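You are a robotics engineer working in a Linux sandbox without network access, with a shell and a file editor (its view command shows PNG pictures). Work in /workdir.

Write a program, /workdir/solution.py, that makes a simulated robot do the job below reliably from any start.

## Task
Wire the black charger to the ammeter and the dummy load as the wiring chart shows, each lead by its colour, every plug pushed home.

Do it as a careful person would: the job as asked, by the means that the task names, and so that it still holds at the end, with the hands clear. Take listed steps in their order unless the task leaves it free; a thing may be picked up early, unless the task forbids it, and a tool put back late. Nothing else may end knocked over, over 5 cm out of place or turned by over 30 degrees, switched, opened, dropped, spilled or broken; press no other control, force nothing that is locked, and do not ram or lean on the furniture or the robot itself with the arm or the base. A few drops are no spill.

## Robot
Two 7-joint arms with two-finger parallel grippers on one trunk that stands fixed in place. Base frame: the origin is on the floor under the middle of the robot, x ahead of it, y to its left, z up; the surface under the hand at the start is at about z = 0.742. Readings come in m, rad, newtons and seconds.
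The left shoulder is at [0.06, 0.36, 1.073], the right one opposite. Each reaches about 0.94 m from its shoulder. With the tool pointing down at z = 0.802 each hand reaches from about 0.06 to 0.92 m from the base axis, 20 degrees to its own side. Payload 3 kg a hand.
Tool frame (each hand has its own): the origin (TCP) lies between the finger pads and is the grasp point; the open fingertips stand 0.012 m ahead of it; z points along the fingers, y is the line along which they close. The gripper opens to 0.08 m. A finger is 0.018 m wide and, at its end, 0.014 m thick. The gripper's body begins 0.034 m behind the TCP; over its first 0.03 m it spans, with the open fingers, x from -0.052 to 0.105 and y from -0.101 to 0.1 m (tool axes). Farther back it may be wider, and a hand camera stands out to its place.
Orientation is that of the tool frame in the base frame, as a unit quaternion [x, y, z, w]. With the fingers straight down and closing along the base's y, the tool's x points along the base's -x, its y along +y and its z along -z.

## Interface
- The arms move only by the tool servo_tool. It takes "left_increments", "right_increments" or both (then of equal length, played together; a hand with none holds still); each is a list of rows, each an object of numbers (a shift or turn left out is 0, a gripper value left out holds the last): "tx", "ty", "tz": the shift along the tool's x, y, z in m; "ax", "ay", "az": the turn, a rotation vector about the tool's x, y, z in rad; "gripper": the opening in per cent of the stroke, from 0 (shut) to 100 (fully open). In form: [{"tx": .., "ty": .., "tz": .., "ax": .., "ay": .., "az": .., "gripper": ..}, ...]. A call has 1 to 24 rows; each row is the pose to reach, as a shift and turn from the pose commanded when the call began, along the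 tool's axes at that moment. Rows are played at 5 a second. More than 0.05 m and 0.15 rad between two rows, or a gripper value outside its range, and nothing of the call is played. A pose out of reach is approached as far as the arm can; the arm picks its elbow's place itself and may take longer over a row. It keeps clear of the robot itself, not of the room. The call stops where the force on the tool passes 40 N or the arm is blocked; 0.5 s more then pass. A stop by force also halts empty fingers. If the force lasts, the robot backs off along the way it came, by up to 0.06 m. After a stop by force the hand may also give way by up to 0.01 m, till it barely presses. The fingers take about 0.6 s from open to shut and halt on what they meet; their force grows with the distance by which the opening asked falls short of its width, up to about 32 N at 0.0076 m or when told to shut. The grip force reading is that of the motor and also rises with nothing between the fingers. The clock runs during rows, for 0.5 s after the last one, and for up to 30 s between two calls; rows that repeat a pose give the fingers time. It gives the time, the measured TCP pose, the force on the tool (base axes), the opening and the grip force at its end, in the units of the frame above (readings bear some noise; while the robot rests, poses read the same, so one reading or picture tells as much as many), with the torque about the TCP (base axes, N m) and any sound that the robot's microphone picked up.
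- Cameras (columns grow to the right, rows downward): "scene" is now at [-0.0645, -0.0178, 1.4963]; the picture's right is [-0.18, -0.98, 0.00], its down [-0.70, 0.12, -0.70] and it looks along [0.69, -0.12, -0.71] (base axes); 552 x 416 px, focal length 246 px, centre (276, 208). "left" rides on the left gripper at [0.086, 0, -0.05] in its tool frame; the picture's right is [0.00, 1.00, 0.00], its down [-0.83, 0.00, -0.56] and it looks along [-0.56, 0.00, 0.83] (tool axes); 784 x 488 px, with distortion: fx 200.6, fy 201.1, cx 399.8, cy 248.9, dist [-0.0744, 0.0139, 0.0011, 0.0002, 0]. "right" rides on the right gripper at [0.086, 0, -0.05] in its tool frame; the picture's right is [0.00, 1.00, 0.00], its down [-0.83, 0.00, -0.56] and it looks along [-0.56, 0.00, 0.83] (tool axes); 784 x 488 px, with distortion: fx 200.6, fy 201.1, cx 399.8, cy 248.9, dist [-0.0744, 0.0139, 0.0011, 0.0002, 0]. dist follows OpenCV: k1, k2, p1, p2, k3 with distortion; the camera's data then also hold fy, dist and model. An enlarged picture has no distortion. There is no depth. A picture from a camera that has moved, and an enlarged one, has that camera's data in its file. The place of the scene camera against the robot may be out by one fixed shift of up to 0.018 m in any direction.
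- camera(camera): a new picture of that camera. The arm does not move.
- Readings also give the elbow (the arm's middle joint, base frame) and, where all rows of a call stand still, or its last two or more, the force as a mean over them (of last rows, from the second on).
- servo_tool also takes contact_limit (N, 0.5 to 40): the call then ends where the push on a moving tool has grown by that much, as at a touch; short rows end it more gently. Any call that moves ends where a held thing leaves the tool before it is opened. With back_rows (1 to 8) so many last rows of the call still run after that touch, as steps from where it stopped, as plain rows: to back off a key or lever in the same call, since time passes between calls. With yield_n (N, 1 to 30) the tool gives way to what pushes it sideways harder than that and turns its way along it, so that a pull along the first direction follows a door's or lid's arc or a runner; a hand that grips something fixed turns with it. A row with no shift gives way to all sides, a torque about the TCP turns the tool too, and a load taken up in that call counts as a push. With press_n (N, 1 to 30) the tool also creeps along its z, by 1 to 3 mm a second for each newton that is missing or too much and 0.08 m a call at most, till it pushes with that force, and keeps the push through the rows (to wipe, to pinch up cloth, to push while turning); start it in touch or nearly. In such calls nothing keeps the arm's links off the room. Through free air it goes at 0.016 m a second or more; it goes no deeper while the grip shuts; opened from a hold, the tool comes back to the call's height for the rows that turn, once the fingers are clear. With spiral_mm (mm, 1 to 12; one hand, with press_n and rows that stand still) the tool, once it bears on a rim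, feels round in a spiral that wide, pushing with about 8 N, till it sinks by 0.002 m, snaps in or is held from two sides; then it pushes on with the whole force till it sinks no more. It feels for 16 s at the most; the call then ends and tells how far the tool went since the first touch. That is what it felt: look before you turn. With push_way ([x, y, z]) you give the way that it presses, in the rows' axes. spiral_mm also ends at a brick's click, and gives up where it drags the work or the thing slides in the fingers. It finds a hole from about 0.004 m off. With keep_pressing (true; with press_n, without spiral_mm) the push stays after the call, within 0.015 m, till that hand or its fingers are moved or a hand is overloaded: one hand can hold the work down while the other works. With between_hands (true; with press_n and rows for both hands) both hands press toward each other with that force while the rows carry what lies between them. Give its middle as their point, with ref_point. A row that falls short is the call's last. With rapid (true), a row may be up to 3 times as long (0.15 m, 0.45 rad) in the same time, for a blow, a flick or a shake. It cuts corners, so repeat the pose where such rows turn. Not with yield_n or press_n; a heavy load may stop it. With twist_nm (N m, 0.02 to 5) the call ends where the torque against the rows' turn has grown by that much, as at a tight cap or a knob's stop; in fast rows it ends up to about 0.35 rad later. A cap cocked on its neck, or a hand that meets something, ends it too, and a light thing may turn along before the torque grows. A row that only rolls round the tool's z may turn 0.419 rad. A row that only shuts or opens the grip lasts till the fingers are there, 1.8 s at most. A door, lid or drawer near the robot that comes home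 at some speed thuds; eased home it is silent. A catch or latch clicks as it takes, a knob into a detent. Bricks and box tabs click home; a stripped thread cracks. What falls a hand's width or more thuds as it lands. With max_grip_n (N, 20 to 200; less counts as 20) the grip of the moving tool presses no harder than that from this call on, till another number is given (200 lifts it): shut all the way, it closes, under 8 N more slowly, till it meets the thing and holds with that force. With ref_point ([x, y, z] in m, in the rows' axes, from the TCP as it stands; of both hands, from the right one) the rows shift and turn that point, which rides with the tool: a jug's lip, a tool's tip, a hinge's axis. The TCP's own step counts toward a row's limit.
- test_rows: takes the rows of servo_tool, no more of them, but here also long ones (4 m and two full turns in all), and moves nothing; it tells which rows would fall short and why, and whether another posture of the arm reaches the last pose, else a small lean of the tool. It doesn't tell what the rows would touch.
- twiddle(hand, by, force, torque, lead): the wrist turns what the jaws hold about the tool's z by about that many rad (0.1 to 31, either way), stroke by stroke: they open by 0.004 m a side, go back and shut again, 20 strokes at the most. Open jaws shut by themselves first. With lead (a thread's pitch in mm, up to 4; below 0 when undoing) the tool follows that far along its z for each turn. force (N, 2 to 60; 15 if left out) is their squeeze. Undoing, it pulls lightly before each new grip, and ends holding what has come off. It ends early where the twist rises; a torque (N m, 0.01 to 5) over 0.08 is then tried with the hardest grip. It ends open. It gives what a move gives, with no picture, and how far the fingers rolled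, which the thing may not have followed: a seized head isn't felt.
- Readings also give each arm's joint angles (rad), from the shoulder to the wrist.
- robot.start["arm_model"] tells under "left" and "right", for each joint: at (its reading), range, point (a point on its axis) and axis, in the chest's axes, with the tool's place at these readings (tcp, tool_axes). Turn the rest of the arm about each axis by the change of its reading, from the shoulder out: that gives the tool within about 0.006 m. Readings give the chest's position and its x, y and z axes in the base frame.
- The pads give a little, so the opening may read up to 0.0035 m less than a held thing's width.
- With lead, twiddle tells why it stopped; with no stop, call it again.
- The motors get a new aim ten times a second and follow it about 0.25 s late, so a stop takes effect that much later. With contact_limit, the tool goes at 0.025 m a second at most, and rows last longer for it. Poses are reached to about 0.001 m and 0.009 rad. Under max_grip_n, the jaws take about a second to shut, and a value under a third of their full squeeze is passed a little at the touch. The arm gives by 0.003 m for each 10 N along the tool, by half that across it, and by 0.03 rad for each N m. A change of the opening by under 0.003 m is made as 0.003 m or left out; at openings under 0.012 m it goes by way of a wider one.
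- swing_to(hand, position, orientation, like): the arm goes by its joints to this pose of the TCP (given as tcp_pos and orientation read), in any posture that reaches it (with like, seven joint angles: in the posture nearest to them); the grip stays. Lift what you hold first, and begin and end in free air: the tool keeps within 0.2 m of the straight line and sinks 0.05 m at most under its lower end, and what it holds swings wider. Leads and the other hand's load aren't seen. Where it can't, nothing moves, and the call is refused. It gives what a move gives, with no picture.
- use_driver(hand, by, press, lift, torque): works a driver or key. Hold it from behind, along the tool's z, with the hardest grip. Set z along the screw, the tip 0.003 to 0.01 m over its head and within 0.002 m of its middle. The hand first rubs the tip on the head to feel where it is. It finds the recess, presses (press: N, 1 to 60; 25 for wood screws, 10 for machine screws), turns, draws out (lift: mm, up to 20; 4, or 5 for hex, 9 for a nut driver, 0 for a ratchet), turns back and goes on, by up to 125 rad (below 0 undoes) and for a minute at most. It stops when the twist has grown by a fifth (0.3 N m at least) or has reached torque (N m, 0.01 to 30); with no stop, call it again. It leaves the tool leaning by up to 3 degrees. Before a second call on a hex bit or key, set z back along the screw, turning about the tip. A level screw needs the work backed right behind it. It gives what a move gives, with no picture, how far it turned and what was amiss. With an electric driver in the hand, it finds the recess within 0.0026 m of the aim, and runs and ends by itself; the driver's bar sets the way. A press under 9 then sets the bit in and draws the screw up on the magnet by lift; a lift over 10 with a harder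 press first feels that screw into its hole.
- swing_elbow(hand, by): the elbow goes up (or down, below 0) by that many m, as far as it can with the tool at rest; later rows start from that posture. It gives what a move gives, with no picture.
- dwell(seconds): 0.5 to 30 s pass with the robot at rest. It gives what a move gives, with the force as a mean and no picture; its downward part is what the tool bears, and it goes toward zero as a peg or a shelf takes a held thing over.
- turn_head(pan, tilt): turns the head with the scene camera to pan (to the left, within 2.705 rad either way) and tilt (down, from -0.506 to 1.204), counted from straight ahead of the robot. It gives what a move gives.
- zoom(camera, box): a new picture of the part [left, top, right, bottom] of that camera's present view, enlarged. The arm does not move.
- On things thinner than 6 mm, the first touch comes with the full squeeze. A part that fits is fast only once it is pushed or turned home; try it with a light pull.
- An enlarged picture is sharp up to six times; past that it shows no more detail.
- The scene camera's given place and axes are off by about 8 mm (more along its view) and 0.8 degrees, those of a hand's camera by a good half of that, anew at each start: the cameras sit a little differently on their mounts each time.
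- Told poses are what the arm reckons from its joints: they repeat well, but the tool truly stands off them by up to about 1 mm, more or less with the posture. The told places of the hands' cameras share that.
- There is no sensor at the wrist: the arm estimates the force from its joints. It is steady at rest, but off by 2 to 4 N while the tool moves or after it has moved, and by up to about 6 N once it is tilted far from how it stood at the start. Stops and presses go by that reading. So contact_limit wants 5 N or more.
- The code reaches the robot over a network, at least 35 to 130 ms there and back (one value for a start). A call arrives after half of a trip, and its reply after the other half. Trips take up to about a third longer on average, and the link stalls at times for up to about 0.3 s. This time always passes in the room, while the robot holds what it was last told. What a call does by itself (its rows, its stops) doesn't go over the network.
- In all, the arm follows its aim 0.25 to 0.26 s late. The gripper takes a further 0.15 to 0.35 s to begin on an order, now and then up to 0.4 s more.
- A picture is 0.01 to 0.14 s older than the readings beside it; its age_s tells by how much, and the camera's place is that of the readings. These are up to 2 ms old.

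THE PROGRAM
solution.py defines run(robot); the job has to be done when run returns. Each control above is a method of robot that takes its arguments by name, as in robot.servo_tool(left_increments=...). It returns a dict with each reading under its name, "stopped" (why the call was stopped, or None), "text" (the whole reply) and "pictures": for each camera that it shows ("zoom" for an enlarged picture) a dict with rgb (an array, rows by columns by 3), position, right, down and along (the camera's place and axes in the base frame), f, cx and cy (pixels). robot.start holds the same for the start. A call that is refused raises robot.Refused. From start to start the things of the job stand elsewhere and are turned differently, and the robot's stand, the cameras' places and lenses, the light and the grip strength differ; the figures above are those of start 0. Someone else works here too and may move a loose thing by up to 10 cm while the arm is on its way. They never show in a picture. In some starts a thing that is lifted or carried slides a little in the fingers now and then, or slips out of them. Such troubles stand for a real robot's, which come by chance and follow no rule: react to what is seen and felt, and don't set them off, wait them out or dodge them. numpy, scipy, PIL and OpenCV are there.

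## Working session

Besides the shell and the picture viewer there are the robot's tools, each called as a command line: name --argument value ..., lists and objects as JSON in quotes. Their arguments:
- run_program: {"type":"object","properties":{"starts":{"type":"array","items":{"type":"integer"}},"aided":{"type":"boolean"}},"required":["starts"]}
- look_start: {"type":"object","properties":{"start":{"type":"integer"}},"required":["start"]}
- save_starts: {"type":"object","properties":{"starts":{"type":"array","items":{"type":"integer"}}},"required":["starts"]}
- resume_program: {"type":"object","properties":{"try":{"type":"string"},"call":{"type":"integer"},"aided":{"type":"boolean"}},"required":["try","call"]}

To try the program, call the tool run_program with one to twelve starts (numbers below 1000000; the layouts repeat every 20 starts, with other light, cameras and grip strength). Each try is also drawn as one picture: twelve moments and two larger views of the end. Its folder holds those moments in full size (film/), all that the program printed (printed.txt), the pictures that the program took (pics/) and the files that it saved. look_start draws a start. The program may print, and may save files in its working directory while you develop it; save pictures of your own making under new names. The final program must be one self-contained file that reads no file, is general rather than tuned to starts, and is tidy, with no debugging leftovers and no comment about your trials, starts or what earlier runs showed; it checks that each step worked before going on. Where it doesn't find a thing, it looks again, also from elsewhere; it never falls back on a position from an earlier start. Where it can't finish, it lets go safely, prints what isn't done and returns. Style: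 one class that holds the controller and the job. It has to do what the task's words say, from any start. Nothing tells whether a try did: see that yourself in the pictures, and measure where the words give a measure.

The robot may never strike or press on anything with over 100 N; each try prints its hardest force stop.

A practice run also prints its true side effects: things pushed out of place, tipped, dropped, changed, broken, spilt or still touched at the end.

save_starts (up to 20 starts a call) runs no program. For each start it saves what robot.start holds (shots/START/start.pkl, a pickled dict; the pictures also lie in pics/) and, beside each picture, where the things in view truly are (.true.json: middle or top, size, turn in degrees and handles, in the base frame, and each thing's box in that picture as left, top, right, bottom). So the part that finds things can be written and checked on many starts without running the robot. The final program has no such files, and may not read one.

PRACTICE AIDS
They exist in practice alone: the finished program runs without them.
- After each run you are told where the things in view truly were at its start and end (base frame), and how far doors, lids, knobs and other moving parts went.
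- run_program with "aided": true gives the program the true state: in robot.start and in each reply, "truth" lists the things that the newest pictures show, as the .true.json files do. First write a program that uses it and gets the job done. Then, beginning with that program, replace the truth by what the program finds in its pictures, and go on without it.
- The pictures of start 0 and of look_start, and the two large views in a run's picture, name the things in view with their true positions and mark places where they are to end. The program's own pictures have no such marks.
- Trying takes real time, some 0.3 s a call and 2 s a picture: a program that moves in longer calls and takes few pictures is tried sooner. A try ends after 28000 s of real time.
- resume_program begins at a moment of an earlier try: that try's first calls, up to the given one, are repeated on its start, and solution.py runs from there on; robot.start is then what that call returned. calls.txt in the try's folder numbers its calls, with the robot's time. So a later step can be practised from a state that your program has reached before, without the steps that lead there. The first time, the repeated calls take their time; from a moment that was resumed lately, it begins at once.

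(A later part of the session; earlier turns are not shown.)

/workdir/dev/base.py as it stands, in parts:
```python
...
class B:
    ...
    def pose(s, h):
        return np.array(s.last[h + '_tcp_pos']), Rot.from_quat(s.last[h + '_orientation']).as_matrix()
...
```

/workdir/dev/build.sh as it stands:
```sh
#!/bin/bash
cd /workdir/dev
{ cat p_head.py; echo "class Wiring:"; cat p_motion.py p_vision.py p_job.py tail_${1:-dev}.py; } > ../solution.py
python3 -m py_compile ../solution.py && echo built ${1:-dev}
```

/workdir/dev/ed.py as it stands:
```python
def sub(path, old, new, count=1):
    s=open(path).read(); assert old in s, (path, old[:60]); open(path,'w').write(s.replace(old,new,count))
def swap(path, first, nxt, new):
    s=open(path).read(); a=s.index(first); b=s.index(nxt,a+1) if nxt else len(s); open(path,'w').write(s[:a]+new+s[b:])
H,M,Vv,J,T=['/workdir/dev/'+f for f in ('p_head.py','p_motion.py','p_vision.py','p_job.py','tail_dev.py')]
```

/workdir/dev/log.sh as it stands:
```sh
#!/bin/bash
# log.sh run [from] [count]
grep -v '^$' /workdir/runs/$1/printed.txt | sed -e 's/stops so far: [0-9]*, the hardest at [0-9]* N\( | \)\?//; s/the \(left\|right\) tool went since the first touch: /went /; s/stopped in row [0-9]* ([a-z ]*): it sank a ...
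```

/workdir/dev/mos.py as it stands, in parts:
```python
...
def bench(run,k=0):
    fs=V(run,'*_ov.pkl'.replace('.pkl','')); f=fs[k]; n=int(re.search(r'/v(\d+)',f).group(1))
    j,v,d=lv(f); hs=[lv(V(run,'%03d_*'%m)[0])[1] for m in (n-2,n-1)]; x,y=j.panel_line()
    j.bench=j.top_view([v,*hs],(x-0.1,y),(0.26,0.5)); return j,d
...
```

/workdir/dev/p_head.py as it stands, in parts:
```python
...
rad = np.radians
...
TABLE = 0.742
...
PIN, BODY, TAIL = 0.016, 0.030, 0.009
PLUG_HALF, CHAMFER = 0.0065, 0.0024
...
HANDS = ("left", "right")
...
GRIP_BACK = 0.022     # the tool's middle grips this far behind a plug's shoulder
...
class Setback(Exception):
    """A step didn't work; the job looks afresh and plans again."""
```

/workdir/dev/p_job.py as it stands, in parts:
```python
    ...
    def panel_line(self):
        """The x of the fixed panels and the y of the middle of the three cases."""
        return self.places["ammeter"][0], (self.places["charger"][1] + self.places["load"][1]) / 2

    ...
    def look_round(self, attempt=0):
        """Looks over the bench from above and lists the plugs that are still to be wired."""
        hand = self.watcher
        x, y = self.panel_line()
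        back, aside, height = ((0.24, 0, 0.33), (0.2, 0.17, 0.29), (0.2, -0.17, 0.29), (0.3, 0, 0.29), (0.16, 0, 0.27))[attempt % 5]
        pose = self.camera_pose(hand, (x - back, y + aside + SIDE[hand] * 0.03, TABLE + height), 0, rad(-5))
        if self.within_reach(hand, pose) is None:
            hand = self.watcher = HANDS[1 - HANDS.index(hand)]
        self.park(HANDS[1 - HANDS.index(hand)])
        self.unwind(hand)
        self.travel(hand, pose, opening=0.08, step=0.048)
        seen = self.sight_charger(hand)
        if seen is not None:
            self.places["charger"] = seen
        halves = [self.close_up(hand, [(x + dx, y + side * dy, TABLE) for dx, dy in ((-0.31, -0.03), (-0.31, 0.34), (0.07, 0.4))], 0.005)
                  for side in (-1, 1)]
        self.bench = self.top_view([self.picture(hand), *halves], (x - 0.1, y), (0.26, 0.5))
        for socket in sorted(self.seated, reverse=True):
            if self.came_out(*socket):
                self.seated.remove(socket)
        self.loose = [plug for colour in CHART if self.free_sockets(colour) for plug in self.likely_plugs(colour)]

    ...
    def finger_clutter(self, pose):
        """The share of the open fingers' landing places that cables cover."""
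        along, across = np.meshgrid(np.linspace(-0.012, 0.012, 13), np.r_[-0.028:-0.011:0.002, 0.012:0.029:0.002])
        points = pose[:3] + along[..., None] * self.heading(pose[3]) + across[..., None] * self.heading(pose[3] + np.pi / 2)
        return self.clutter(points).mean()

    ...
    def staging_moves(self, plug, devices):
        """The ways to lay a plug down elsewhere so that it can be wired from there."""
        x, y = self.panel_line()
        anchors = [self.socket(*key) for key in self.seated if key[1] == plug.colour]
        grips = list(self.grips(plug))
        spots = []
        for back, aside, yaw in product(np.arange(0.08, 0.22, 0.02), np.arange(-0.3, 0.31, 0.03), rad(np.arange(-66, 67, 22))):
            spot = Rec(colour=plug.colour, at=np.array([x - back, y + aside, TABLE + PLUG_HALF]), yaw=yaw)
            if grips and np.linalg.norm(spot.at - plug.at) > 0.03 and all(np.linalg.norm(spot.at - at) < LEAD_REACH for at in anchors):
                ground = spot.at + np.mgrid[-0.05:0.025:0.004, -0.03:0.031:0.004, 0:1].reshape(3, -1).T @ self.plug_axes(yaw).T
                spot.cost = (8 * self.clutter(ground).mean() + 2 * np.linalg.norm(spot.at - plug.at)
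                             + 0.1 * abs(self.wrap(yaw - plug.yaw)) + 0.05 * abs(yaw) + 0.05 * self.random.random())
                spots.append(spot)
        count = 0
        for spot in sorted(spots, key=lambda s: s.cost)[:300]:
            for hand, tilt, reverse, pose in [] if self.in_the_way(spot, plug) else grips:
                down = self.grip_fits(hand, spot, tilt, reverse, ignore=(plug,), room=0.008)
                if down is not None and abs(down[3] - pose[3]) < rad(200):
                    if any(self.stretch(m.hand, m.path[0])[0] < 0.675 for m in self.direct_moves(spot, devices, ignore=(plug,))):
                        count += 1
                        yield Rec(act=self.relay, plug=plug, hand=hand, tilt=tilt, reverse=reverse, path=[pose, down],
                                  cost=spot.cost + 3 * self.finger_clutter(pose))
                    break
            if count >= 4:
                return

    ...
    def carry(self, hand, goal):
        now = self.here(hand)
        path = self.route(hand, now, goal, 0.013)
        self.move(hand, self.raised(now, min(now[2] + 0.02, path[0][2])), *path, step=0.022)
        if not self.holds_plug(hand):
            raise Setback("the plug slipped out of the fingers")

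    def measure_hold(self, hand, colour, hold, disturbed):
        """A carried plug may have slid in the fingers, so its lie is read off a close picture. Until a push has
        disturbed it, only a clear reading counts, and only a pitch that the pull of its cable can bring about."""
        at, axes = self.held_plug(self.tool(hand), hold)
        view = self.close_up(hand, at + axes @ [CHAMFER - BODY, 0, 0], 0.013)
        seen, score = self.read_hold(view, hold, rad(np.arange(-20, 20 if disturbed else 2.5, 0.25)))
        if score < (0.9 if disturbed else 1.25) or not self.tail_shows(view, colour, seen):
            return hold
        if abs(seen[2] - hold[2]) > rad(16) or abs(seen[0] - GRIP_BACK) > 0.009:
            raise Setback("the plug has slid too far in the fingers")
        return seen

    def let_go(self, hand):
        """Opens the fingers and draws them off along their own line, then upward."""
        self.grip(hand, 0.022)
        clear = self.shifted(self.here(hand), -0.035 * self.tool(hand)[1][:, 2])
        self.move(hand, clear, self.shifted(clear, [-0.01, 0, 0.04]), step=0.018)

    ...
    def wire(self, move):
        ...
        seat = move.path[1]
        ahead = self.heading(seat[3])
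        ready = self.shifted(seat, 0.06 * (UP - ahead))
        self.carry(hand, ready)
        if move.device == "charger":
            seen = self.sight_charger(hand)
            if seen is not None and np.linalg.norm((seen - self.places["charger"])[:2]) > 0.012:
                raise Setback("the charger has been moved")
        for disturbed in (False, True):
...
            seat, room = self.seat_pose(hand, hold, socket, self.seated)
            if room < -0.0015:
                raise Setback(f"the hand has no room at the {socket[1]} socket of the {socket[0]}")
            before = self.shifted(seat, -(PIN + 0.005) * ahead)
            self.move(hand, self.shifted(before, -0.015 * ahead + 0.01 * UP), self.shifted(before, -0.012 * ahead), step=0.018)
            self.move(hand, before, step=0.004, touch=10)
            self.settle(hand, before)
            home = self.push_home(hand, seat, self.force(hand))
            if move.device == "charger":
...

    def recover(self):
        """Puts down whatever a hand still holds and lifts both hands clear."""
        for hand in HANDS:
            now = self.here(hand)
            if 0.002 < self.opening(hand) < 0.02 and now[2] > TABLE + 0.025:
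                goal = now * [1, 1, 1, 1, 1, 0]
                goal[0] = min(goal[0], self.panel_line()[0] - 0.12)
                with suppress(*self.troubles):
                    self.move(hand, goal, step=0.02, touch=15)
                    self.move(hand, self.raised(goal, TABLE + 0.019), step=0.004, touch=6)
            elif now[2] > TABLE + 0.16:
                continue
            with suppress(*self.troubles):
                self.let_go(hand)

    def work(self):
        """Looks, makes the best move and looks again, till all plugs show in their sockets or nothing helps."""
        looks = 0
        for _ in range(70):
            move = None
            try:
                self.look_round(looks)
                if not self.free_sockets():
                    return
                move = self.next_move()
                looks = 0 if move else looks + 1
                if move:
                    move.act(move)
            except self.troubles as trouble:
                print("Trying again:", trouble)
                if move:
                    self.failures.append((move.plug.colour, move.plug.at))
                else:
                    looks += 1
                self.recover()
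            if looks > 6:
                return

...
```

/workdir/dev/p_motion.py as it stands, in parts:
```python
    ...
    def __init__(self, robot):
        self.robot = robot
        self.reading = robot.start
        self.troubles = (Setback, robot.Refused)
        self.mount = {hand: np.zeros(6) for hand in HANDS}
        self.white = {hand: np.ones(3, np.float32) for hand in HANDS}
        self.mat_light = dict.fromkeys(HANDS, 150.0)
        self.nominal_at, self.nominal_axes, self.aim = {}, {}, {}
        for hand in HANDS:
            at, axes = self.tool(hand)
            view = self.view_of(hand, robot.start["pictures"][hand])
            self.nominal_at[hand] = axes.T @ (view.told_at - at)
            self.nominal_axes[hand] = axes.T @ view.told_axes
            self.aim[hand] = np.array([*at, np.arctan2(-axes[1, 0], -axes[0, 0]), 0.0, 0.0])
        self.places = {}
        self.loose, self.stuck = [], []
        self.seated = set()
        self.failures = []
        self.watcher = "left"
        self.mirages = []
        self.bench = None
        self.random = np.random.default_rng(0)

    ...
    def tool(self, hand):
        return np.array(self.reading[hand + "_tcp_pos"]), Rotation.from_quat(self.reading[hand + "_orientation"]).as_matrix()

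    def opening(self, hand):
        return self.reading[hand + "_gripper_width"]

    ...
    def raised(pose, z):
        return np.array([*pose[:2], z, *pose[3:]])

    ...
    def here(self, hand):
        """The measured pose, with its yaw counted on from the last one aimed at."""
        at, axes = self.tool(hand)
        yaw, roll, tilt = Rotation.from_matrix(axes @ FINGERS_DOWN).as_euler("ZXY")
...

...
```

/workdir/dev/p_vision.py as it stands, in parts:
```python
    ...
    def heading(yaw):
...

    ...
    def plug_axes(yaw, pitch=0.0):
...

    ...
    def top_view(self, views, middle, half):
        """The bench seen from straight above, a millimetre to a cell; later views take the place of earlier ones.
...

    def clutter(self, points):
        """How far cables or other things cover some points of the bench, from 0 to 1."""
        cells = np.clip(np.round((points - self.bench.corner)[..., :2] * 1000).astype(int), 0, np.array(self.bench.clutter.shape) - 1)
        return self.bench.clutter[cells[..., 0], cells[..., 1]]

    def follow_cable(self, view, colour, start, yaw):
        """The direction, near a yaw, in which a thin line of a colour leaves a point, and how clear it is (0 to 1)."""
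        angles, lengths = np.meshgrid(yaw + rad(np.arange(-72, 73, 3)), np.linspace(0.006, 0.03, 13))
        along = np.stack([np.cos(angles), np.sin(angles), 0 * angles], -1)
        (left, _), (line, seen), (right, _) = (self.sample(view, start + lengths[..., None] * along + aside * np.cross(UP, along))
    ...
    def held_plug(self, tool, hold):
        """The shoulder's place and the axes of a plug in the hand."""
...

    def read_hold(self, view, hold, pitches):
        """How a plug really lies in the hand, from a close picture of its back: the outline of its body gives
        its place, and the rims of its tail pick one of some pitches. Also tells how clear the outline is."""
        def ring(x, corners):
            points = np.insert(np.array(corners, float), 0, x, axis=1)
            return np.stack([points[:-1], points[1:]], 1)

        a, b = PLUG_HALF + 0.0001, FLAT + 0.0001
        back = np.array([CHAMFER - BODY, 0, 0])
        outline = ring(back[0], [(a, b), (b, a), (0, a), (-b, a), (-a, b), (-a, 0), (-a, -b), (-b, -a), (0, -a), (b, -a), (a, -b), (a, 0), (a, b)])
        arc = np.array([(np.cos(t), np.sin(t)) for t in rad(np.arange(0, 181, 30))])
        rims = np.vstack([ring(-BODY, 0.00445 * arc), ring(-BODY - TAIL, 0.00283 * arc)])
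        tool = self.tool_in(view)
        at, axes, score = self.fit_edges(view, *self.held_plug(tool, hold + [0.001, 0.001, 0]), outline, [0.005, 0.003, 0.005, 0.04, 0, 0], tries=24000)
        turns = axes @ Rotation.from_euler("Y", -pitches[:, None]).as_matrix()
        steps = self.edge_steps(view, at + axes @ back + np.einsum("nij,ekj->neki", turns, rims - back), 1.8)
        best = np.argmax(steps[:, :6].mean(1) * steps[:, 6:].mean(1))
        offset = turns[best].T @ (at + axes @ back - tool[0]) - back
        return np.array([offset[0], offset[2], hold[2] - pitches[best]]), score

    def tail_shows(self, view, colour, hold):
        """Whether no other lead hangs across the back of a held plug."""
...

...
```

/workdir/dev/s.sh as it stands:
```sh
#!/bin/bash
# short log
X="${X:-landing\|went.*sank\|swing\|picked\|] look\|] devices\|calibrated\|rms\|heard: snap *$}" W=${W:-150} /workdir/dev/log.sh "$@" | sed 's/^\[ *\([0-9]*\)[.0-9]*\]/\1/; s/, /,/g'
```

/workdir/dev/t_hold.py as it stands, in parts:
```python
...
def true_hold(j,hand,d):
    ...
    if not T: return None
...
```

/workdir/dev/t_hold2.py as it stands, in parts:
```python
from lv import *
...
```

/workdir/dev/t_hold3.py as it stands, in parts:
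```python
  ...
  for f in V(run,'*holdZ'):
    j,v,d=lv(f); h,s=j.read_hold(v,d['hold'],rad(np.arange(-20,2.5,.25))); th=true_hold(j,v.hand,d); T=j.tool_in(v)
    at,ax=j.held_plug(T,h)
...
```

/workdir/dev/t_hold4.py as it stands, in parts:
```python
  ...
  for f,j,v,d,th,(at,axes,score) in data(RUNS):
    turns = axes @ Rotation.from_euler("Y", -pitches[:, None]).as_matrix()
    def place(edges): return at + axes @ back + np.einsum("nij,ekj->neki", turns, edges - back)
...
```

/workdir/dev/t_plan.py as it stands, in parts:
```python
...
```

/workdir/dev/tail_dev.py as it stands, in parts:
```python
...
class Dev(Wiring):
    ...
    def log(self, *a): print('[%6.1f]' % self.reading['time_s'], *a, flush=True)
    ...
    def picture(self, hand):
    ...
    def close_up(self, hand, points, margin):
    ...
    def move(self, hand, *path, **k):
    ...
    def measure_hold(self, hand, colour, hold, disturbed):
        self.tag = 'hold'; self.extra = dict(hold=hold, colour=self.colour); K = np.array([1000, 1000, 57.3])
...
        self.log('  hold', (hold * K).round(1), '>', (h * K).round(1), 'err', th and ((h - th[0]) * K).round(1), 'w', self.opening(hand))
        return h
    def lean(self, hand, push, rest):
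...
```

```bash
cd /workdir/dev; python3 - <<'E'
from ed import *
swap(J,'    def measure_hold(self','    def let_go(self','''    def measure_hold(self, hand, colour, hold):
        """A carried plug may have slid in the fingers, so its lie is read off a close picture. None if that is unclear."""
        at, axes = self.held_plug(self.tool(hand), hold)
        view = self.close_up(hand, at + axes @ [CHAMFER - BODY, 0, 0], 0.013)
        seen, score = self.read_hold(view, hold)
        if score < 1.2 or not self.tail_shows(view, colour, seen):
            return None
        if abs(seen[2] - hold[2]) > rad(14) or abs(seen[0] - GRIP_BACK) > 0.009:
            raise Setback("the plug has slid too far in the fingers")
        return seen

''')
sub(J,'''        for disturbed in (False, True):
            hold = self.measure_hold(hand, move.plug.colour, hold, disturbed)
''','''        for again in (False, True):
            seen = self.measure_hold(hand, move.plug.colour, hold)
            if seen is not None:
                hold = seen
            elif again:
                break
''')
sub(Vv,'def read_hold(self, view, hold, pitches):','def read_hold(self, view, hold):')
sub(Vv,'''        turns = axes @ Rotation.from_euler("Y", -pitches''','''        pitches = rad(np.arange(-20, 20.1, 0.25))
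        turns = axes @ Rotation.from_euler("Y", -pitches''')
sub(Vv,'and the rims of its tail pick one of some pitches.','and the rims of its tail give its pitch.')
sub(J,'''        self.move(hand, self.raised(now, min(now[2] + 0.02, path[0][2])), *path, step=0.022)
''','''        if self.move(hand, self.raised(now, min(now[2] + 0.02, path[0][2])), *path, step=0.022, touch=14):
            raise Setback("a cable is caught")
''')
# clutter against a given top view
sub(Vv,'''    def clutter(self, points):
        """How far cables or other things cover some points of the bench, from 0 to 1."""
        cells = np.clip(np.round((points - self.bench.corner)[..., :2] * 1000).astype(int), 0, np.array(self.bench.clutter.shape) - 1)
        return self.bench.clutter[cells[..., 0], cells[..., 1]]
''','''    def clutter(self, points):
        """How far cables or other things cover some points of the bench, from 0 to 1."""
        cells = np.clip(np.round((points - self.bench.corner)[..., :2] * 1000).astype(int), 0, np.array(self.bench.clutter.shape) - 1)
        return float(self.bench.clutter[cells[..., 0], cells[..., 1]].mean())

    def clutter_round(self, at, yaw):
        """How far the ground that a plug and the fingers need at a spot is covered."""
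        return self.clutter(at + np.mgrid[-0.05:0.025:0.003, -0.03:0.031:0.003, 0:1].reshape(3, -1).T @ self.plug_axes(yaw).T)
''')
sub(J,'return self.clutter(points).mean()','return self.clutter(points)')
sub(J,'''                ground = spot.at + np.mgrid[-0.05:0.025:0.004, -0.03:0.031:0.004, 0:1].reshape(3, -1).T @ self.plug_axes(yaw).T
                spot.cost = (8 * self.clutter(ground).mean() + 2''','''                spot.cost = (8 * self.clutter_round(spot.at, yaw) + 2''')
sub(J,'self.clutter(ground).mean()','self.clutter(ground)')
sub(J,'''        self.bench = self.top_view([self.picture(hand), *halves]''','''        self.bench = self.whole_bench = self.top_view([self.picture(hand), *halves]''')
sub(M,'self.bench = None','self.bench = self.whole_bench = None')
swap(J,'    def recover(self','    def work(self','''    def bare_spot(self, now):
        """The level pose near the present one under which the bench was barest at the last look."""
        self.bench = self.whole_bench

        def cost(pose):
            return (8 * self.clutter_round(pose[:3] + GRIP_BACK * self.heading(pose[3]), pose[3])
                    + 2 * np.linalg.norm((pose - now)[:2]) + 0.1 * self.random.random())

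        return min((np.array([self.panel_line()[0] - back, now[1] + aside, *now[2:5], 0.0])
                    for back, aside in product(np.arange(0.12, 0.23, 0.02), np.arange(-0.06, 0.061, 0.02))), key=cost)

    def recover(self):
        """Puts down whatever a hand still holds and lifts both hands clear."""
        for hand in HANDS:
            now = self.here(hand)
            if 0.002 < self.opening(hand) < 0.02 and now[2] > TABLE + 0.025:
                with suppress(*self.troubles):
                    self.move(hand, self.bare_spot(now), step=0.02, touch=12)
                with suppress(*self.troubles):
                    self.move(hand, self.raised(self.here(hand), TABLE + 0.019) * [1, 1, 1, 1, 1, 0], step=0.004, touch=6)
            elif now[2] > TABLE + 0.16:
                continue
            with suppress(*self.troubles):
                self.let_go(hand)

''')
sub(T,'def measure_hold(self, hand, colour, hold, disturbed):','def measure_hold(self, hand, colour, hold):')
sub(T,'''h = super().measure_hold(hand, colour, hold, disturbed); th = self.true_hold(hand, self.colour)
        self.log('  hold', (hold * K).round(1), '>', (h * K).round(1), 'err', th and ((h - th[0]) * K).round(1), 'w', self.opening(hand))
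        return h''','''r = super().measure_hold(hand, colour, hold); th = self.true_hold(hand, self.colour); h = hold if r is None else r
        self.log('  hold', (hold * K).round(1), '>', 'unclear' if r is None else (h * K).round(1), 'err', th and ((h - th[0]) * K).round(1), 'w', self.opening(hand))
        return r''')
E
grep -n 'clutter(' p_*.py | cut -c1-150; sed -i "s/,rad(np.arange(-20,2.5,.25)))/)/" t_hold2.py t_hold.py t_hold3.py; ./build.sh dev;  python3 t_plan.py 017_start7:0 017_start12:3
```

```text
p_job.py:181:    def finger_clutter(self, pose):
p_job.py:185:        return self.clutter(points)
p_job.py:246:                    cost = (10 * max(strain - 0.64, 0) + 0.3 * abs(pose[3] - seat[3]) + abs(seat[5]) + 3 * self.finger_clutter(pose)
p_job.py:272:                                  cost=spot.cost + 3 * self.finger_clutter(pose))
p_job.py:323:                                  cost=cost + 0.15 * abs(turn - np.pi) + 3 * slack + 0.6 * (1 - gap / wanted) + self.clutter(ground)
p_job.py:391:            return self.finger_clutter(path[-1]) + (0.6 if offset < 0 else 1.2) * abs(offset) + chance
p_vision.py:290:    def clutter(self, points):
p_vision.py:297:        return self.clutter(at + np.mgrid[-0.05:0.025:0.003, -0.03:0.031:0.003, 0:1].reshape(3, -1).T @ self.plug_axes(yaw).T)
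built dev
017_start7:0 stuck [('b', 0.093), ('b', 0.048)] obs [] relay yellow l  c0.31 [[0.553, -0.017, -95.0, 8.0, 0.0], [0.551, -0.087, -44.0, 8.0, 0.0]] 1.0s
017_start12:3 stuck [] obs [('charger', 'black'), ('charger', 'green')] wire yellow l load c1.74 [[0.61, 0.236, -103.0, 22.0, 0.0], [0.684, -0.007, 0.0, 22.0, 0.0]] 0.6s
```

run_program --starts '[14,15,16,18,19]' --aided true

```text
start 14: the program ran to its end; ended at 756 s after 398 calls; force stops 6, the hardest at 63 N; side effects: wr red lead a on the floor; wr red lead b on the floor; picture: runs/018_start14/film.png
truly, at the start (base frame, m): red test lead middle [0.362, -0.248, 0.739]; red banana plug middle [0.434, -0.116, 0.748], turned -135.0 degrees; red banana plug middle [0.47, -0.144, 0.748], turned 158.0 degrees; black test lead middle [0.518, -0.214, 0.744]; black banana plug middle [0.549, -0.067, 0.748], turned -110.0 degrees; black banana plug middle [0.592, -0.083, 0.748], turned -112.0 degrees; yellow test lead middle [0.558, 0.189, 0.744]; yellow banana plug middle [0.495, 0.052, 0.748], turned -126.0 degrees; yellow banana plug middle [0.539, 0.04, 0.748], turned -106.0 degrees; green test lead middle [0.448, 0.125, 0.744]; green banana plug middle [0.434, -0.017, 0.748], turned -100.0 degrees; green banana plug middle [0.479, -0.026, 0.748], turned -85.0 degrees; brown return box left side middle [0.526, -0.449, 0.741], turned to 0.0 degrees (shut 90.0, open 0.0); brown return box left back ear middle [0.593, -0.449, 0.741], turned to 0.0 degrees (shut 90.0, open 0.0); brown return box left front ear middle [0.457, -0.449, 0.741], turned to -0.0 degrees (shut 90.0, open 0.0); brown return box left lid wing middle [0.659, -0.46, 0.741], turned to 0.0 degrees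 (shut 90.0, open 0.0)
truly, at the end (base frame, m): red test lead middle [0.299, -0.268, 0.004]; red banana plug middle [0.193, -0.334, 0.006], turned -138.0 degrees; black test lead middle [0.573, -0.027, 0.782]; black banana plug middle [0.569, 0.186, 0.784], turned 87.0 degrees; black banana plug middle [0.643, -0.244, 0.784], turned 90.0 degrees; yellow test lead middle [0.533, -0.051, 0.758]; yellow banana plug middle [0.643, -0.049, 0.783], turned 84.0 degrees; yellow banana plug middle [0.643, -0.156, 0.784], turned -59.0 degrees; green test lead middle [0.534, 0.012, 0.767]; green banana plug middle [0.573, 0.23, 0.784], turned 120.0 degrees; green banana plug middle [0.644, -0.2, 0.784], turned -83.0 degrees; brown return box inner wall middle [0.413, -0.55, 0.741], turned to 0.0 degrees (shut 90.0, open 0.0); brown return box wall top middle [0.435, -0.55, 0.741], turned to -0.0 degrees (shut 90.0, open 0.0); brown return box front wall middle [0.458, -0.55, 0.741], turned to -0.0 degrees (shut 90.0, open 0.0); brown return box left front ear middle [0.457, -0.449, 0.741], turned to -0.0 degrees (shut 90.0, open 0.0); blue bus bar middle [0.479, 0.455, 0.755], turned 93.0 degrees
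truly, parts that move: brown return box left side turns from 90 (shut) to 0 (open) degrees: 0 at the start, 0 to 0 on the way, 0 at the end; brown return box left back ear turns from 90 (shut) to 0 (open) degrees: 0 at the start, 0 to 0 on the way, 0 at the end; brown return box left front ear turns from 90 (shut) to 0 (open) degrees: -0 at the start, -0 to -0 on the way, -0 at the end; brown return box left lid wing turns from 90 (shut) to 0 (open) degrees: 0 at the start, 0 to 0 on the way, 0 at the end; brown return box inner wall turns from 90 (shut) to 0 (open) degrees: 0 at the start, 0 to 0 on the way, 0 at the end; brown return box wall top turns from 90 (shut) to 0 (open) degrees: -0 at the start, -0 to -0 on the way, -0 at the end; brown return box front wall turns from 90 (shut) to 0 (open) degrees: -0 at the start, -0 to -0 on the way, -0 at the end





















































































































































































































































































































































































































































































































































































































































































































































































































































































































































































































































































































































































































































































































































































































































































































































































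










































































































































































































































































































































































































































































































































































































































































































































































































































































































































































































end

start 15: the program ran to its end; ended at 658 s after 330 calls; force stops 1, the hardest at 40 N; side effects: none; picture: runs/018_start15/film.png
truly, at the start (base frame, m): red test lead middle [0.494, -0.21, 0.744]; red banana plug middle [0.474, -0.061, 0.748], turned -94.0 degrees; red banana plug middle [0.52, -0.061, 0.748], turned -91.0 degrees; black test lead middle [0.508, -0.31, 0.745]; black banana plug middle [0.551, -0.165, 0.748], turned 64.0 degrees; black banana plug middle [0.593, -0.186, 0.748], turned -129.0 degrees; yellow test lead middle [0.602, 0.182, 0.744]; yellow banana plug middle [0.608, 0.032, 0.748], turned -75.0 degrees; yellow banana plug middle [0.653, 0.041, 0.748], turned -78.0 degrees; green test lead middle [0.586, 0.068, 0.745]; green banana plug middle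 [0.597, -0.082, 0.748], turned -37.0 degrees; green banana plug middle [0.642, -0.071, 0.748], turned -48.0 degrees; tested charger middle [0.846, 0.155, 0.786], turned -79.0 degrees; brown return box left front ear middle [0.507, -0.45, 0.741], turned to -0.0 degrees (shut 90.0, open 0.0); nut spinner middle [0.6, 0.362, 0.757], turned 0.0 degrees; brown return box left side middle [0.576, -0.449, 0.741], turned to 0.0 degrees (shut 90.0, open 0.0)
truly, at the end (base frame, m): red test lead middle [0.59, 0.073, 0.765]; red banana plug middle [0.693, -0.001, 0.784], turned 107.0 degrees; red banana plug middle [0.719, 0.085, 0.784], turned 101.0 degrees; black test lead middle [0.596, -0.042, 0.763]; black banana plug middle [0.711, 0.129, 0.784], turned 102.0 degrees; black banana plug middle [0.693, -0.244, 0.784], turned 149.0 degrees; yellow test lead middle [0.592, -0.026, 0.756]; yellow banana plug middle [0.692, -0.156, 0.784], turned 88.0 degrees; yellow banana plug middle [0.693, -0.049, 0.784], turned 88.0 degrees; green test lead middle [0.588, -0.02, 0.763]; green banana plug middle [0.693, -0.2, 0.784], turned -86.0 degrees; green banana plug middle [0.702, 0.172, 0.784], turned 139.0 degrees; brown return box inner wall middle [0.463, -0.55, 0.741], turned to 0.0 degrees (shut 90.0, open 0.0); brown return box wall top middle [0.485, -0.55, 0.741], turned to 0.0 degrees (shut 90.0, open 0.0); brown return box front wall middle [0.508, -0.55, 0.741], turned to -0.0 degrees (shut 90.0, open 0.0); brown return box left front ear middle [0.507, -0.45, 0.741], turned to -0.0 degrees (shut 90.0, open 0.0)
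truly, parts that move: brown return box left front ear turns from 90 (shut) to 0 (open) degrees: -0 at the start, -0 to -0 on the way, -0 at the end; brown return box left side turns from 90 (shut) to 0 (open) degrees: 0 at the start, 0 to 0 on the way, 0 at the end; brown return box left back ear turns from 90 (shut) to 0 (open) degrees: 0 at the start, 0 to 0 on the way, 0 at the end; brown return box inner wall turns from 90 (shut) to 0 (open) degrees: 0 at the start, 0 to 0 on the way, 0 at the end; brown return box wall top turns from 90 (shut) to 0 (open) degrees: -0 at the start, -0 to -0 on the way, 0 at the end; brown return box front wall turns from 90 (shut) to 0 (open) degrees: -0 at the start, -0 to -0 on the way, -0 at the end; brown return box left lid wing turns from 90 (shut) to 0 (open) degrees: 0 at the start, 0 to 0 on the way, 0 at the end






















































































































































































































































































































































































































































































































































































































































































































































































































































































































































































































































































































































































































































































































































































































































































































































































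









































































































































































































































































































































































































































































































































































































































































































































































































































































































































































































end

start 16: the program ran to its end; ended at 662 s after 311 calls; force stops 0; side effects: none; picture: runs/018_start16/film.png
truly, at the start (base frame, m): red test lead middle [0.438, -0.224, 0.743]; red banana plug middle [0.486, -0.081, 0.748], turned -166.0 degrees; red banana plug middle [0.526, -0.102, 0.748], turned -168.0 degrees; black test lead middle [0.636, -0.234, 0.744]; black banana plug middle [0.636, -0.111, 0.748], turned -62.0 degrees; black banana plug middle [0.677, -0.091, 0.748], turned -71.0 degrees; yellow test lead middle [0.645, 0.176, 0.744]; yellow banana plug middle [0.603, 0.031, 0.748], turned -97.0 degrees; yellow banana plug middle [0.649, 0.025, 0.748], turned -98.0 degrees; green test lead middle [0.419, 0.211, 0.741]; green banana plug middle [0.486, 0.076,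 0.748], turned -48.0 degrees; green banana plug middle [0.523, 0.103, 0.748], turned 19.0 degrees; tested charger middle [0.776, 0.192, 0.786], turned -72.0 degrees; nut spinner middle [0.599, 0.362, 0.757], turned 0.0 degrees; blue bus bar middle [0.529, 0.455, 0.755], turned 93.0 degrees; red bus bar middle [0.594, 0.455, 0.755], turned -87.0 degrees
truly, at the end (base frame, m): red test lead middle [0.577, -0.018, 0.763]; red banana plug middle [0.693, 0.0, 0.784], turned -89.0 degrees; red banana plug middle [0.658, 0.106, 0.784], turned -72.0 degrees; black test lead middle [0.568, -0.057, 0.758]; black banana plug middle [0.644, 0.148, 0.784], turned -98.0 degrees; black banana plug middle [0.692, -0.244, 0.784], turned -92.0 degrees; yellow test lead middle [0.64, 0.108, 0.752]; yellow banana plug middle [0.693, -0.048, 0.784], turned 170.0 degrees; yellow banana plug middle [0.65, 0.035, 0.748], turned -158.0 degrees; green test lead middle [0.56, -0.021, 0.759]; green banana plug middle [0.693, -0.2, 0.784], turned 107.0 degrees; green banana plug middle [0.63, 0.189, 0.784], turned 105.0 degrees; brown return box inner wall middle [0.463, -0.55, 0.741], turned to 0.0 degrees (shut 90.0, open 0.0); brown return box wall top middle [0.485, -0.55, 0.741], turned to -0.0 degrees (shut 90.0, open 0.0); brown return box front wall middle [0.508, -0.55, 0.741], turned to -0.0 degrees (shut 90.0, open 0.0); brown return box left front ear middle [0.507, -0.449, 0.741], turned to -0.0 degrees (shut 90.0, open 0.0)
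truly, parts that move: brown return box left front ear turns from 90 (shut) to 0 (open) degrees: -0 at the start, -0 to -0 on the way, -0 at the end; brown return box left side turns from 90 (shut) to 0 (open) degrees: 0 at the start, 0 to 0 on the way, 0 at the end; brown return box left back ear turns from 90 (shut) to 0 (open) degrees: 0 at the start, 0 to 0 on the way, 0 at the end; brown return box inner wall turns from 90 (shut) to 0 (open) degrees: 0 at the start, 0 to 0 on the way, 0 at the end; brown return box wall top turns from 90 (shut) to 0 (open) degrees: -0 at the start, -0 to -0 on the way, -0 at the end; brown return box front wall turns from 90 (shut) to 0 (open) degrees: -0 at the start, -0 to -0 on the way, -0 at the end; brown return box left lid wing turns from 90 (shut) to 0 (open) degrees: 0 at the start, 0 to 0 on the way, 0 at the end





















































































































































































































































































































































































































































































































































































































































































































































































































































































































































































































































































































































































































































































































































































































































































































































































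










































































































































































































































































































































































































































































































































































































































































































































































































































































































































































































end

start 18: the program ran to its end; ended at 1249 s after 642 calls; force stops 0; side effects: none; picture: runs/018_start18/film.png
truly, at the start (base frame, m): red test lead middle [0.264, -0.324, 0.742]; red banana plug middle [0.283, -0.175, 0.748], turned 179.0 degrees; red banana plug middle [0.327, -0.187, 0.748], turned -174.0 degrees; black test lead middle [0.453, -0.337, 0.744]; black banana plug middle [0.41, -0.193, 0.748], turned -80.0 degrees; black banana plug middle [0.456, -0.187, 0.748], turned -75.0 degrees; yellow test lead middle [0.466, 0.186, 0.744]; yellow banana plug middle [0.435, 0.063, 0.748], turned -128.0 degrees; yellow banana plug middle [0.472, 0.036, 0.748], turned -122.0 degrees; green test lead middle [0.324, 0.124, 0.744]; green banana plug middle [0.325, -0.026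, 0.748], turned -80.0 degrees; green banana plug middle [0.371, -0.019, 0.748], turned -81.0 degrees; tested charger middle [0.713, 0.148, 0.786], turned -92.0 degrees; brown return box left back ear middle [0.493, -0.45, 0.741], turned to 0.0 degrees (shut 90.0, open 0.0); brown return box left lid wing middle [0.559, -0.46, 0.741], turned to 0.0 degrees (shut 90.0, open 0.0); nut spinner middle [0.45, 0.362, 0.757], turned 0.0 degrees
truly, at the end (base frame, m): red test lead middle [0.423, 0.093, 0.757]; red banana plug middle [0.573, 0.108, 0.784], turned 89.0 degrees; red banana plug middle [0.543, -0.001, 0.784], turned 170.0 degrees; black test lead middle [0.464, -0.042, 0.76]; black banana plug middle [0.574, 0.152, 0.784], turned -166.0 degrees; black banana plug middle [0.543, -0.244, 0.784], turned 178.0 degrees; yellow test lead middle [0.443, -0.022, 0.761]; yellow banana plug middle [0.543, -0.049, 0.783], turned -79.0 degrees; yellow banana plug middle [0.543, -0.156, 0.784], turned 84.0 degrees; green test lead middle [0.46, 0.003, 0.766]; green banana plug middle [0.543, -0.2, 0.784], turned 69.0 degrees; green banana plug middle [0.575, 0.196, 0.784], turned -92.0 degrees; brown return box front wall middle [0.358, -0.55, 0.741], turned to -0.0 degrees (shut 90.0, open 0.0); brown return box wall top middle [0.335, -0.55, 0.741], turned to 0.0 degrees (shut 90.0, open 0.0); blue bus bar middle [0.38, 0.455, 0.755], turned 93.0 degrees; brown return box inner wall middle [0.313, -0.55, 0.741], turned to 0.0 degrees (shut 90.0, open 0.0)
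truly, parts that move: brown return box left back ear turns from 90 (shut) to 0 (open) degrees: 0 at the start, 0 to 0 on the way, 0 at the end; brown return box left lid wing turns from 90 (shut) to 0 (open) degrees: 0 at the start, 0 to 0 on the way, 0 at the end; brown return box left side turns from 90 (shut) to 0 (open) degrees: -0 at the start, -0 to -0 on the way, -0 at the end; brown return box front wall turns from 90 (shut) to 0 (open) degrees: -0 at the start, -0 to -0 on the way, -0 at the end; brown return box wall top turns from 90 (shut) to 0 (open) degrees: -0 at the start, -0 to -0 on the way, 0 at the end; brown return box inner wall turns from 90 (shut) to 0 (open) degrees: -0 at the start, -0 to -0 on the way, 0 at the end; brown return box left front ear turns from 90 (shut) to 0 (open) degrees: 0 at the start, 0 to 0 on the way, -0 at the end


















































































































































































































































































































































































































































































































































































































































































































































































































































































































































































































































































































































































































































































































































































































































































































































































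













































































































































































































































































































































































































































































































































































































































































































































































































































































































































































































end

start 19: the program ran to its end; ended at 708 s after 354 calls; force stops 0; side effects: none; picture: runs/018_start19/film.png
truly, at the start (base frame, m): red test lead middle [0.473, -0.287, 0.744]; red banana plug middle [0.389, -0.162, 0.748], turned -55.0 degrees; red banana plug middle [0.431, -0.142, 0.748], turned -37.0 degrees; black test lead middle [0.529, -0.268, 0.745]; black banana plug middle [0.542, -0.116, 0.748], turned -148.0 degrees; black banana plug middle [0.585, -0.132, 0.748], turned -151.0 degrees; yellow test lead middle [0.603, 0.113, 0.744]; yellow banana plug middle [0.584, -0.036, 0.748], turned -88.0 degrees; yellow banana plug middle [0.63, -0.035, 0.748], turned -89.0 degrees; green test lead middle [0.356, 0.117, 0.74]; green banana plug middle [0.386, -0.03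, 0.748], turned -60.0 degrees; green banana plug middle [0.429, -0.014, 0.748], turned 9.0 degrees; brown return box left back ear middle [0.593, -0.4, 0.741], turned to 0.0 degrees (shut 90.0, open 0.0); brown return box left lid wing middle [0.659, -0.41, 0.741], turned to 0.0 degrees (shut 90.0, open 0.0); brown return box left side middle [0.526, -0.399, 0.741], turned to -0.0 degrees (shut 90.0, open 0.0); nut spinner middle [0.55, 0.412, 0.757], turned 0.0 degrees
truly, at the end (base frame, m): red test lead middle [0.528, 0.038, 0.762]; red banana plug middle [0.677, 0.13, 0.784], turned 105.0 degrees; red banana plug middle [0.643, 0.049, 0.783], turned -127.0 degrees; black test lead middle [0.555, -0.024, 0.768]; black banana plug middle [0.667, 0.173, 0.784], turned 104.0 degrees; black banana plug middle [0.643, -0.194, 0.784], turned -96.0 degrees; yellow test lead middle [0.502, -0.03, 0.755]; yellow banana plug middle [0.643, -0.106, 0.783], turned -37.0 degrees; yellow banana plug middle [0.643, 0.001, 0.784], turned -63.0 degrees; green test lead middle [0.539, 0.031, 0.769]; green banana plug middle [0.657, 0.215, 0.784], turned 132.0 degrees; green banana plug middle [0.643, -0.15, 0.784], turned -79.0 degrees; brown return box inner wall middle [0.413, -0.5, 0.741], turned to 0.0 degrees (shut 90.0, open 0.0); brown return box wall top middle [0.435, -0.5, 0.741], turned to 0.0 degrees (shut 90.0, open 0.0); brown return box front wall middle [0.457, -0.5, 0.741], turned to -0.0 degrees (shut 90.0, open 0.0); blue bus bar middle [0.48, 0.505, 0.755], turned 93.0 degrees
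truly, parts that move: brown return box left back ear turns from 90 (shut) to 0 (open) degrees: 0 at the start, 0 to 0 on the way, 0 at the end; brown return box left lid wing turns from 90 (shut) to 0 (open) degrees: 0 at the start, 0 to 0 on the way, 0 at the end; brown return box left side turns from 90 (shut) to 0 (open) degrees: -0 at the start, -0 to -0 on the way, -0 at the end; brown return box inner wall turns from 90 (shut) to 0 (open) degrees: -0 at the start, -0 to -0 on the way, 0 at the end; brown return box wall top turns from 90 (shut) to 0 (open) degrees: -0 at the start, -0 to -0 on the way, 0 at the end; brown return box front wall turns from 90 (shut) to 0 (open) degrees: -0 at the start, -0 to -0 on the way, -0 at the end; brown return box right front ear turns from 90 (shut) to 0 (open) degrees: 0 at the start, 0 to 0 on the way, -0 at the end; brown return box left front ear turns from 90 (shut) to 0 (open) degrees: 0 at the start, 0 to 0 on the way, -0 at the end





















































































































































































































































































































































































































































































































































































































































































































































































































































































































































































































































































































































































































































































































































































































































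










































































































































































































































































































































































































































































































































































































































































































































































































































































































































































































































































































































end
```

```bash
cd /workdir; export X='landing\|went.*sank\|swing\|picked\|] devices\|calibrated\|rms\|heard: snap *|* *$\|INSERT True\| hold '; W=200 dev/s.sh 018_start14 | head -60;  W=200 dev/s.sh 018_start16 | head -70
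```

```text
47 look 0 r(0.477,-0.135,52|0.05 e1) r(0.441,-0.108,51|0.06 e1) y(0.537,0.030,-105|0.05 e2) y(0.493,0.043,-105|0.07 e2) b(0.596,-0.072,69|0.12 e0) b(0.553,-0.056,69|0.12 e0) g(0.433,-0.027,-100|0.0
55 MOVE relay black left c0.27 [[0.546,-0.075,-111,-20,0],[0.554,-0.009,-180,-20,0]] v16 stuck b 8s
93 look 0 r(0.477,-0.135,52|0.05 e0) r(0.441,-0.107,51|0.06 e1) y(0.538,0.030,-105|0.05 e2) y(0.494,0.043,-105|0.06 e3) b(0.596,-0.072,69|0.11 e0) b(0.576,-0.005,13|0.11 e1) g(0.479,-0.036,-99|0.
102 MOVE rake black right c0.61 [[0.61,-0.094,-1,12,0],[0.557,-0.093,-1,12,0]] v21 stuck b 10s
120 look 0 r(0.476,-0.135,52|0.05 e1) r(0.439,-0.107,51|0.05 e2) y(0.536,0.030,-105|0.05 e1) y(0.492,0.043,-106|0.06 e2) b(0.573,-0.003,24|0.08 e1) b(0.542,-0.057,91|0.11 e1) g(0.432,-0.027,-100|
120 MOVE wire black right charger c0.81 [[0.554,-0.012,25,27,0],[0.602,0.117,14,27,0]] v25 stuck 3s
165 look 0 r(0.476,-0.135,51|0.04 e1) r(0.440,-0.107,52|0.15 e2) y(0.536,0.030,-105|0.05 e1) y(0.492,0.043,-105|0.06 e2) b(0.553,-0.057,69|0.12 e1) g(0.432,-0.027,-100|0.04 e1) g(0.477,-0.036,-10
165 MOVE wire black right load c1.34 [[0.545,-0.077,69,27,0],[0.632,-0.243,0,27,0]] v32 stuck 3s
217 look 0 r(0.439,-0.107,52|0.05 e1) r(0.476,-0.135,52|0.05 e1) y(0.536,0.030,-105|0.05 e1) y(0.492,0.043,-105|0.07 e2) g(0.432,-0.027,-100|0.04 e2) g(0.477,-0.035,-100|0.06 e2)
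224 MOVE wire yellow left ammeter c2.39 [[0.498,0.064,-106,27,0],[0.632,-0.048,-1,27,0]] v38 stuck 8s
266 * stopped in row 6 (left hand): the force on the tool passed its limit at 50 N 
268 * stopped in row 3 (left hand): the force on the tool passed its limit at 46 N 
270 * stopped in row 3 (left hand): the force on the tool passed its limit at 45 N 
272 * stopped in row 3 (left hand): the force on the tool passed its limit at 63 N 
274 * heard: pop,thud | stopped in row 3 (left hand): the force on the tool passed its limit at 55 N 
283 look 0 r(0.477,-0.135,52|0.05 e1) r(0.441,-0.108,51|0.10 e1) y(0.538,0.029,-108|0.12 e2) b(0.530,0.013,103|0.25 e3) g(0.478,-0.036,-100|0.07 e2) g(0.433,-0.027,-100|0.14 e2)
293 MOVE relay yellow left c0.47 [[0.541,0.039,-108,-20,0],[0.51,0.196,-66,-20,0]] v44 stuck b 8s
310 * TOUCH row 15
Trying again: a cable is caught
322 * stopped in row 2 (left hand): the force on the tool passed its limit at 40 N 
324 * TOUCH row 2
332 look 0 r(0.477,-0.135,52|0.05 e0) r(0.441,-0.108,51|0.06 e0) y(0.539,0.188,-30|0.08 e2) b(0.579,-0.009,0|0.08 e0) g(0.433,-0.027,-99|0.05 e2) g(0.478,-0.036,-100|0.15 e2)
332 MOVE wire yellow left load c1.55 [[0.52,0.199,-31,27,0],[0.632,-0.155,0,27,0]] v49 stuck 4s
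400 look 0 r(0.476,-0.135,52|0.05 e1) r(0.440,-0.108,51|0.07 e0) b(0.516,0.096,-170|0.40 e96) g(0.433,-0.027,-100|0.08 e2) g(0.478,-0.036,-100|0.10 e2)
400 MOVE wire green left charger c2.15 [[0.482,-0.014,-100,27,0],[0.563,0.229,-3,27,0]] v55 stuck 10s
Trying again: the fingers didn't close on the green plug
437 look 0 r(0.477,-0.135,52|0.05 e1) r(0.440,-0.107,51|0.06 e1) b(0.434,-0.020,101|0.38 e50) g(0.427,-0.026,-107|0.08 e2) g(0.465,-0.062,-105|0.09 e2)
437 MOVE rake green left c1.06 [[0.419,0.038,-3,12,0],[0.511,0.121,-3,12,0]] v60 stuck 5s
463 look 0 r(0.476,-0.135,52|0.05 e1) r(0.440,-0.107,51|0.06 e1) b(0.474,0.020,41|0.25 e1) g(0.462,-0.044,-119|0.07 e2) g(0.486,0.044,-123|0.27 e6)
472 MOVE rake black right c0.94 [[0.479,-0.101,-3,12,0],[0.36,-0.096,-3,12,0]] v64 stuck 8s
487 * heard: thud,thud | 
493 look 0 b(0.440,-0.002,9|0.21 e1) g(0.461,-0.044,-119|0.09 e1) g(0.483,0.042,-120|0.14 e2) [([0.709,0.178,0.786],-93.0)]
493 MOVE wire black right load c1.78 [[0.418,-0.006,9,27,0],[0.632,-0.243,0,27,0]] v68 stuck 3s
545 INSERT False [11.3 2.2 3.3] 5/-0@0.1 3/-1@6.0 12/-0@11.6 1/-1@11.3
Trying again: the black plug didn't go into the load
551 * TOUCH row 19
571 look 0 b(0.547,-0.232,28|0.26 e2) g(0.461,-0.044,-119|0.05 e1) g(0.488,0.030,-105|0.27 e3) [([0.709,0.178,0.786],-93.0)]
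571 MOVE wire black right load c0.90 [[0.528,-0.242,28,27,0],[0.632,-0.243,0,27,0]] v75 stuck 4s
613 look 0 g(0.461,-0.044,-119|0.05 e1) g(0.488,0.030,-105|0.27 e3) [([0.709,0.178,0.786],-93.0)]
619 MOVE wire green left charger c1.59 [[0.494,0.051,-106,27,0],[0.562,0.229,-3,27,0]] v81 stuck 4s
669 look 0 g(0.462,-0.044,-120|0.07 e2)
669 MOVE wire green left load c2.54 [[0.473,-0.025,-121,27,0],[0.632,-0.199,0,27,0]] v88 stuck 1s
723 look 0
723 no move v94
727 look 1 [([0.71,0.179,0.786],-93.0)]
727 no move v98
735 look 2
735 no move v102
740 look 3
740 no move v106
744 look 4 [([0.71,0.179,0.786],-93.0)]
744 no move v110
747 look 5
747 no move v114
751 look 6 [([0.71,0.179,0.786],-93.0)]
751 no move v118
Not done: the red lead isn't plugged into the charger.
Not done: the red lead isn't plugged into the ammeter.
755 END seated 6
end
45 look 0 r(0.491,-0.070,61|0.05 e1) r(0.532,-0.091,61|0.05 e1) y(0.648,0.016,-97|0.05 e2) y(0.603,0.022,-97|0.06 e2) b(0.632,-0.100,113|0.12 e1) b(0.673,-0.080,114|0.12 e1) g(0.494,0.069,-53|0.0
45 MOVE rake yellow left c0.66 [[0.627,0.051,18,12,0],[0.562,0.03,18,12,0]] v16 stuck yybb 4s
67 look 0 r(0.531,-0.092,62|0.05 e0) r(0.491,-0.071,61|0.07 e1) y(0.648,0.015,-97|0.05 e2) y(0.532,0.018,-119|0.07 e2) b(0.632,-0.100,113|0.11 e1) b(0.673,-0.080,114|0.12 e0) g(0.494,0.069,-53|0.
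76 MOVE rake black right c0.85 [[0.665,-0.126,-0,20,0],[0.607,-0.194,-0,20,0]] v20 stuck ybb 11s
95 look 0 r(0.490,-0.071,62|0.05 e1) r(0.531,-0.092,62|0.05 e1) y(0.647,0.015,-97|0.05 e1) y(0.531,0.018,-119|0.05 e2) b(0.672,-0.081,113|0.15 e1) b(0.555,-0.177,151|0.20 e1) g(0.492,0.069,-54|0.
95 MOVE rake black right c1.15 [[0.674,-0.222,-1,27,0],[0.523,-0.291,-1,27,0]] v24 stuck yb 7s
123 look 0 r(0.490,-0.071,62|0.05 e1) r(0.531,-0.092,62|0.05 e1) y(0.647,0.015,-97|0.04 e1) y(0.531,0.018,-119|0.05 e2) b(0.601,-0.168,68|0.13 e1) b(0.548,-0.172,86|0.19 e1) g(0.492,0.069,-54|0.0
132 MOVE wire yellow left ammeter c1.77 [[0.541,0.037,-119,27,0],[0.683,-0.048,-1,27,0]] v28 stuck y 8s
173 look 0 r(0.532,-0.092,61|0.05 e0) r(0.491,-0.071,61|0.07 e0) y(0.647,0.025,-106|0.14 e1) b(0.602,-0.167,68|0.10 e1) b(0.550,-0.172,84|0.17 e1) g(0.494,0.069,-53|0.05 e3) g(0.531,0.095,-54|0.0
188 MOVE wire black right load c1.10 [[0.594,-0.187,68,27,0],[0.683,-0.244,-0,27,0]] v34 stuck y 13s
226 look 0 r(0.490,-0.071,62|0.05 e1) r(0.531,-0.092,62|0.05 e1) y(0.646,0.024,-105|0.14 e1) b(0.541,-0.184,91|0.26 e1) g(0.492,0.069,-54|0.06 e2) g(0.530,0.095,-54|0.07 e1) [([0.776,0.192,0.78
226 MOVE wire black right charger c2.13 [[0.542,-0.206,92,27,0],[0.634,0.144,18,27,0]] v40 stuck y 9s
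284 look 0 r(0.491,-0.070,61|0.05 e1) r(0.531,-0.092,62|0.09 e1) y(0.646,0.025,-105|0.14 e1) g(0.492,0.069,-54|0.06 e2) g(0.530,0.095,-54|0.07 e1) [([0.776,0.192,0.786],-72.0)]
299 MOVE wire green left charger c1.32 [[0.517,0.113,-55,27,0],[0.62,0.186,18,27,0]] v47 stuck y 16s
347 look 0 r(0.493,-0.069,60|0.05 e1) r(0.532,-0.092,61|0.09 e0) y(0.647,0.025,-105|0.12 e1) g(0.494,0.069,-52|0.07 e2)
356 MOVE wire green right load c2.04 [[0.481,0.085,-52,22,0],[0.684,-0.2,-0,22,0]] v54 stuck y 11s
Trying again: there is no room to grip the green plug
369 look 0 r(0.491,-0.069,61|0.05 e1) r(0.531,-0.092,62|0.09 e1) y(0.646,0.025,-105|0.14 e1) g(0.493,0.069,-53|0.07 e2)
369 MOVE wire green right load c2.05 [[0.48,0.085,-53,22,0],[0.684,-0.2,-0,22,0]] v59 stuck y 6s
Trying again: there is no room to grip the green plug
387 look 0 r(0.492,-0.069,61|0.05 e1) r(0.531,-0.092,62|0.08 e1) y(0.646,0.025,-105|0.14 e1) g(0.493,0.069,-53|0.07 e2)
397 MOVE relay green left c0.19 [[0.482,0.083,-53,8,0],[0.493,0.138,-44,8,0]] v64 stuck y 10s
428 look 0 r(0.493,-0.070,60|0.07 e0) r(0.532,-0.092,61|0.09 e0) y(0.647,0.025,-105|0.12 e1) g(0.506,0.128,-38|0.09 e1)
438 MOVE wire green right load c1.98 [[0.489,0.142,-39,27,0],[0.683,-0.2,-0,27,0]] v69 stuck y 9s
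490 look 0 r(0.531,-0.092,62|0.05 e0) r(0.492,-0.070,61|0.05 e1) y(0.646,0.025,-105|0.13 e1) [([0.776,0.192,0.786],-72.0)]
490 MOVE wire red right charger c1.68 [[0.521,-0.111,62,27,0],[0.648,0.102,18,27,0]] v75 stuck y 5s
541 look 0 r(0.493,-0.069,44|0.05 e1) y(0.646,0.025,-105|0.14 e1) [([0.776,0.192,0.786],-72.0)]
549 MOVE wire red left ammeter c1.86 [[0.477,-0.085,44,31,0],[0.682,-0.002,-1,31,6]] v81 stuck y 7s
598 look 0 y(0.647,0.025,-105|0.12 e1)
598 no move v86
607 look 1 y(0.646,0.026,-105|0.12 e2) [([0.776,0.192,0.786],-72.0)]
607 no move v89
616 look 2 y(0.649,0.026,-105|0.14 e2)
616 no move v92
626 look 3 y(0.646,0.025,-107|0.29 e1)
626 no move v95
634 look 4 y(0.648,0.026,-105|0.07 e2) [([0.776,0.192,0.786],-72.0)]
634 no move v98
643 look 5 y(0.647,0.025,-105|0.11 e2)
643 no move v101
652 look 6 y(0.646,0.025,-105|0.12 e2) [([0.776,0.192,0.786],-72.0)]
652 no move v104
Not done: the yellow lead isn't plugged into the load.
661 END seated 7
end
```

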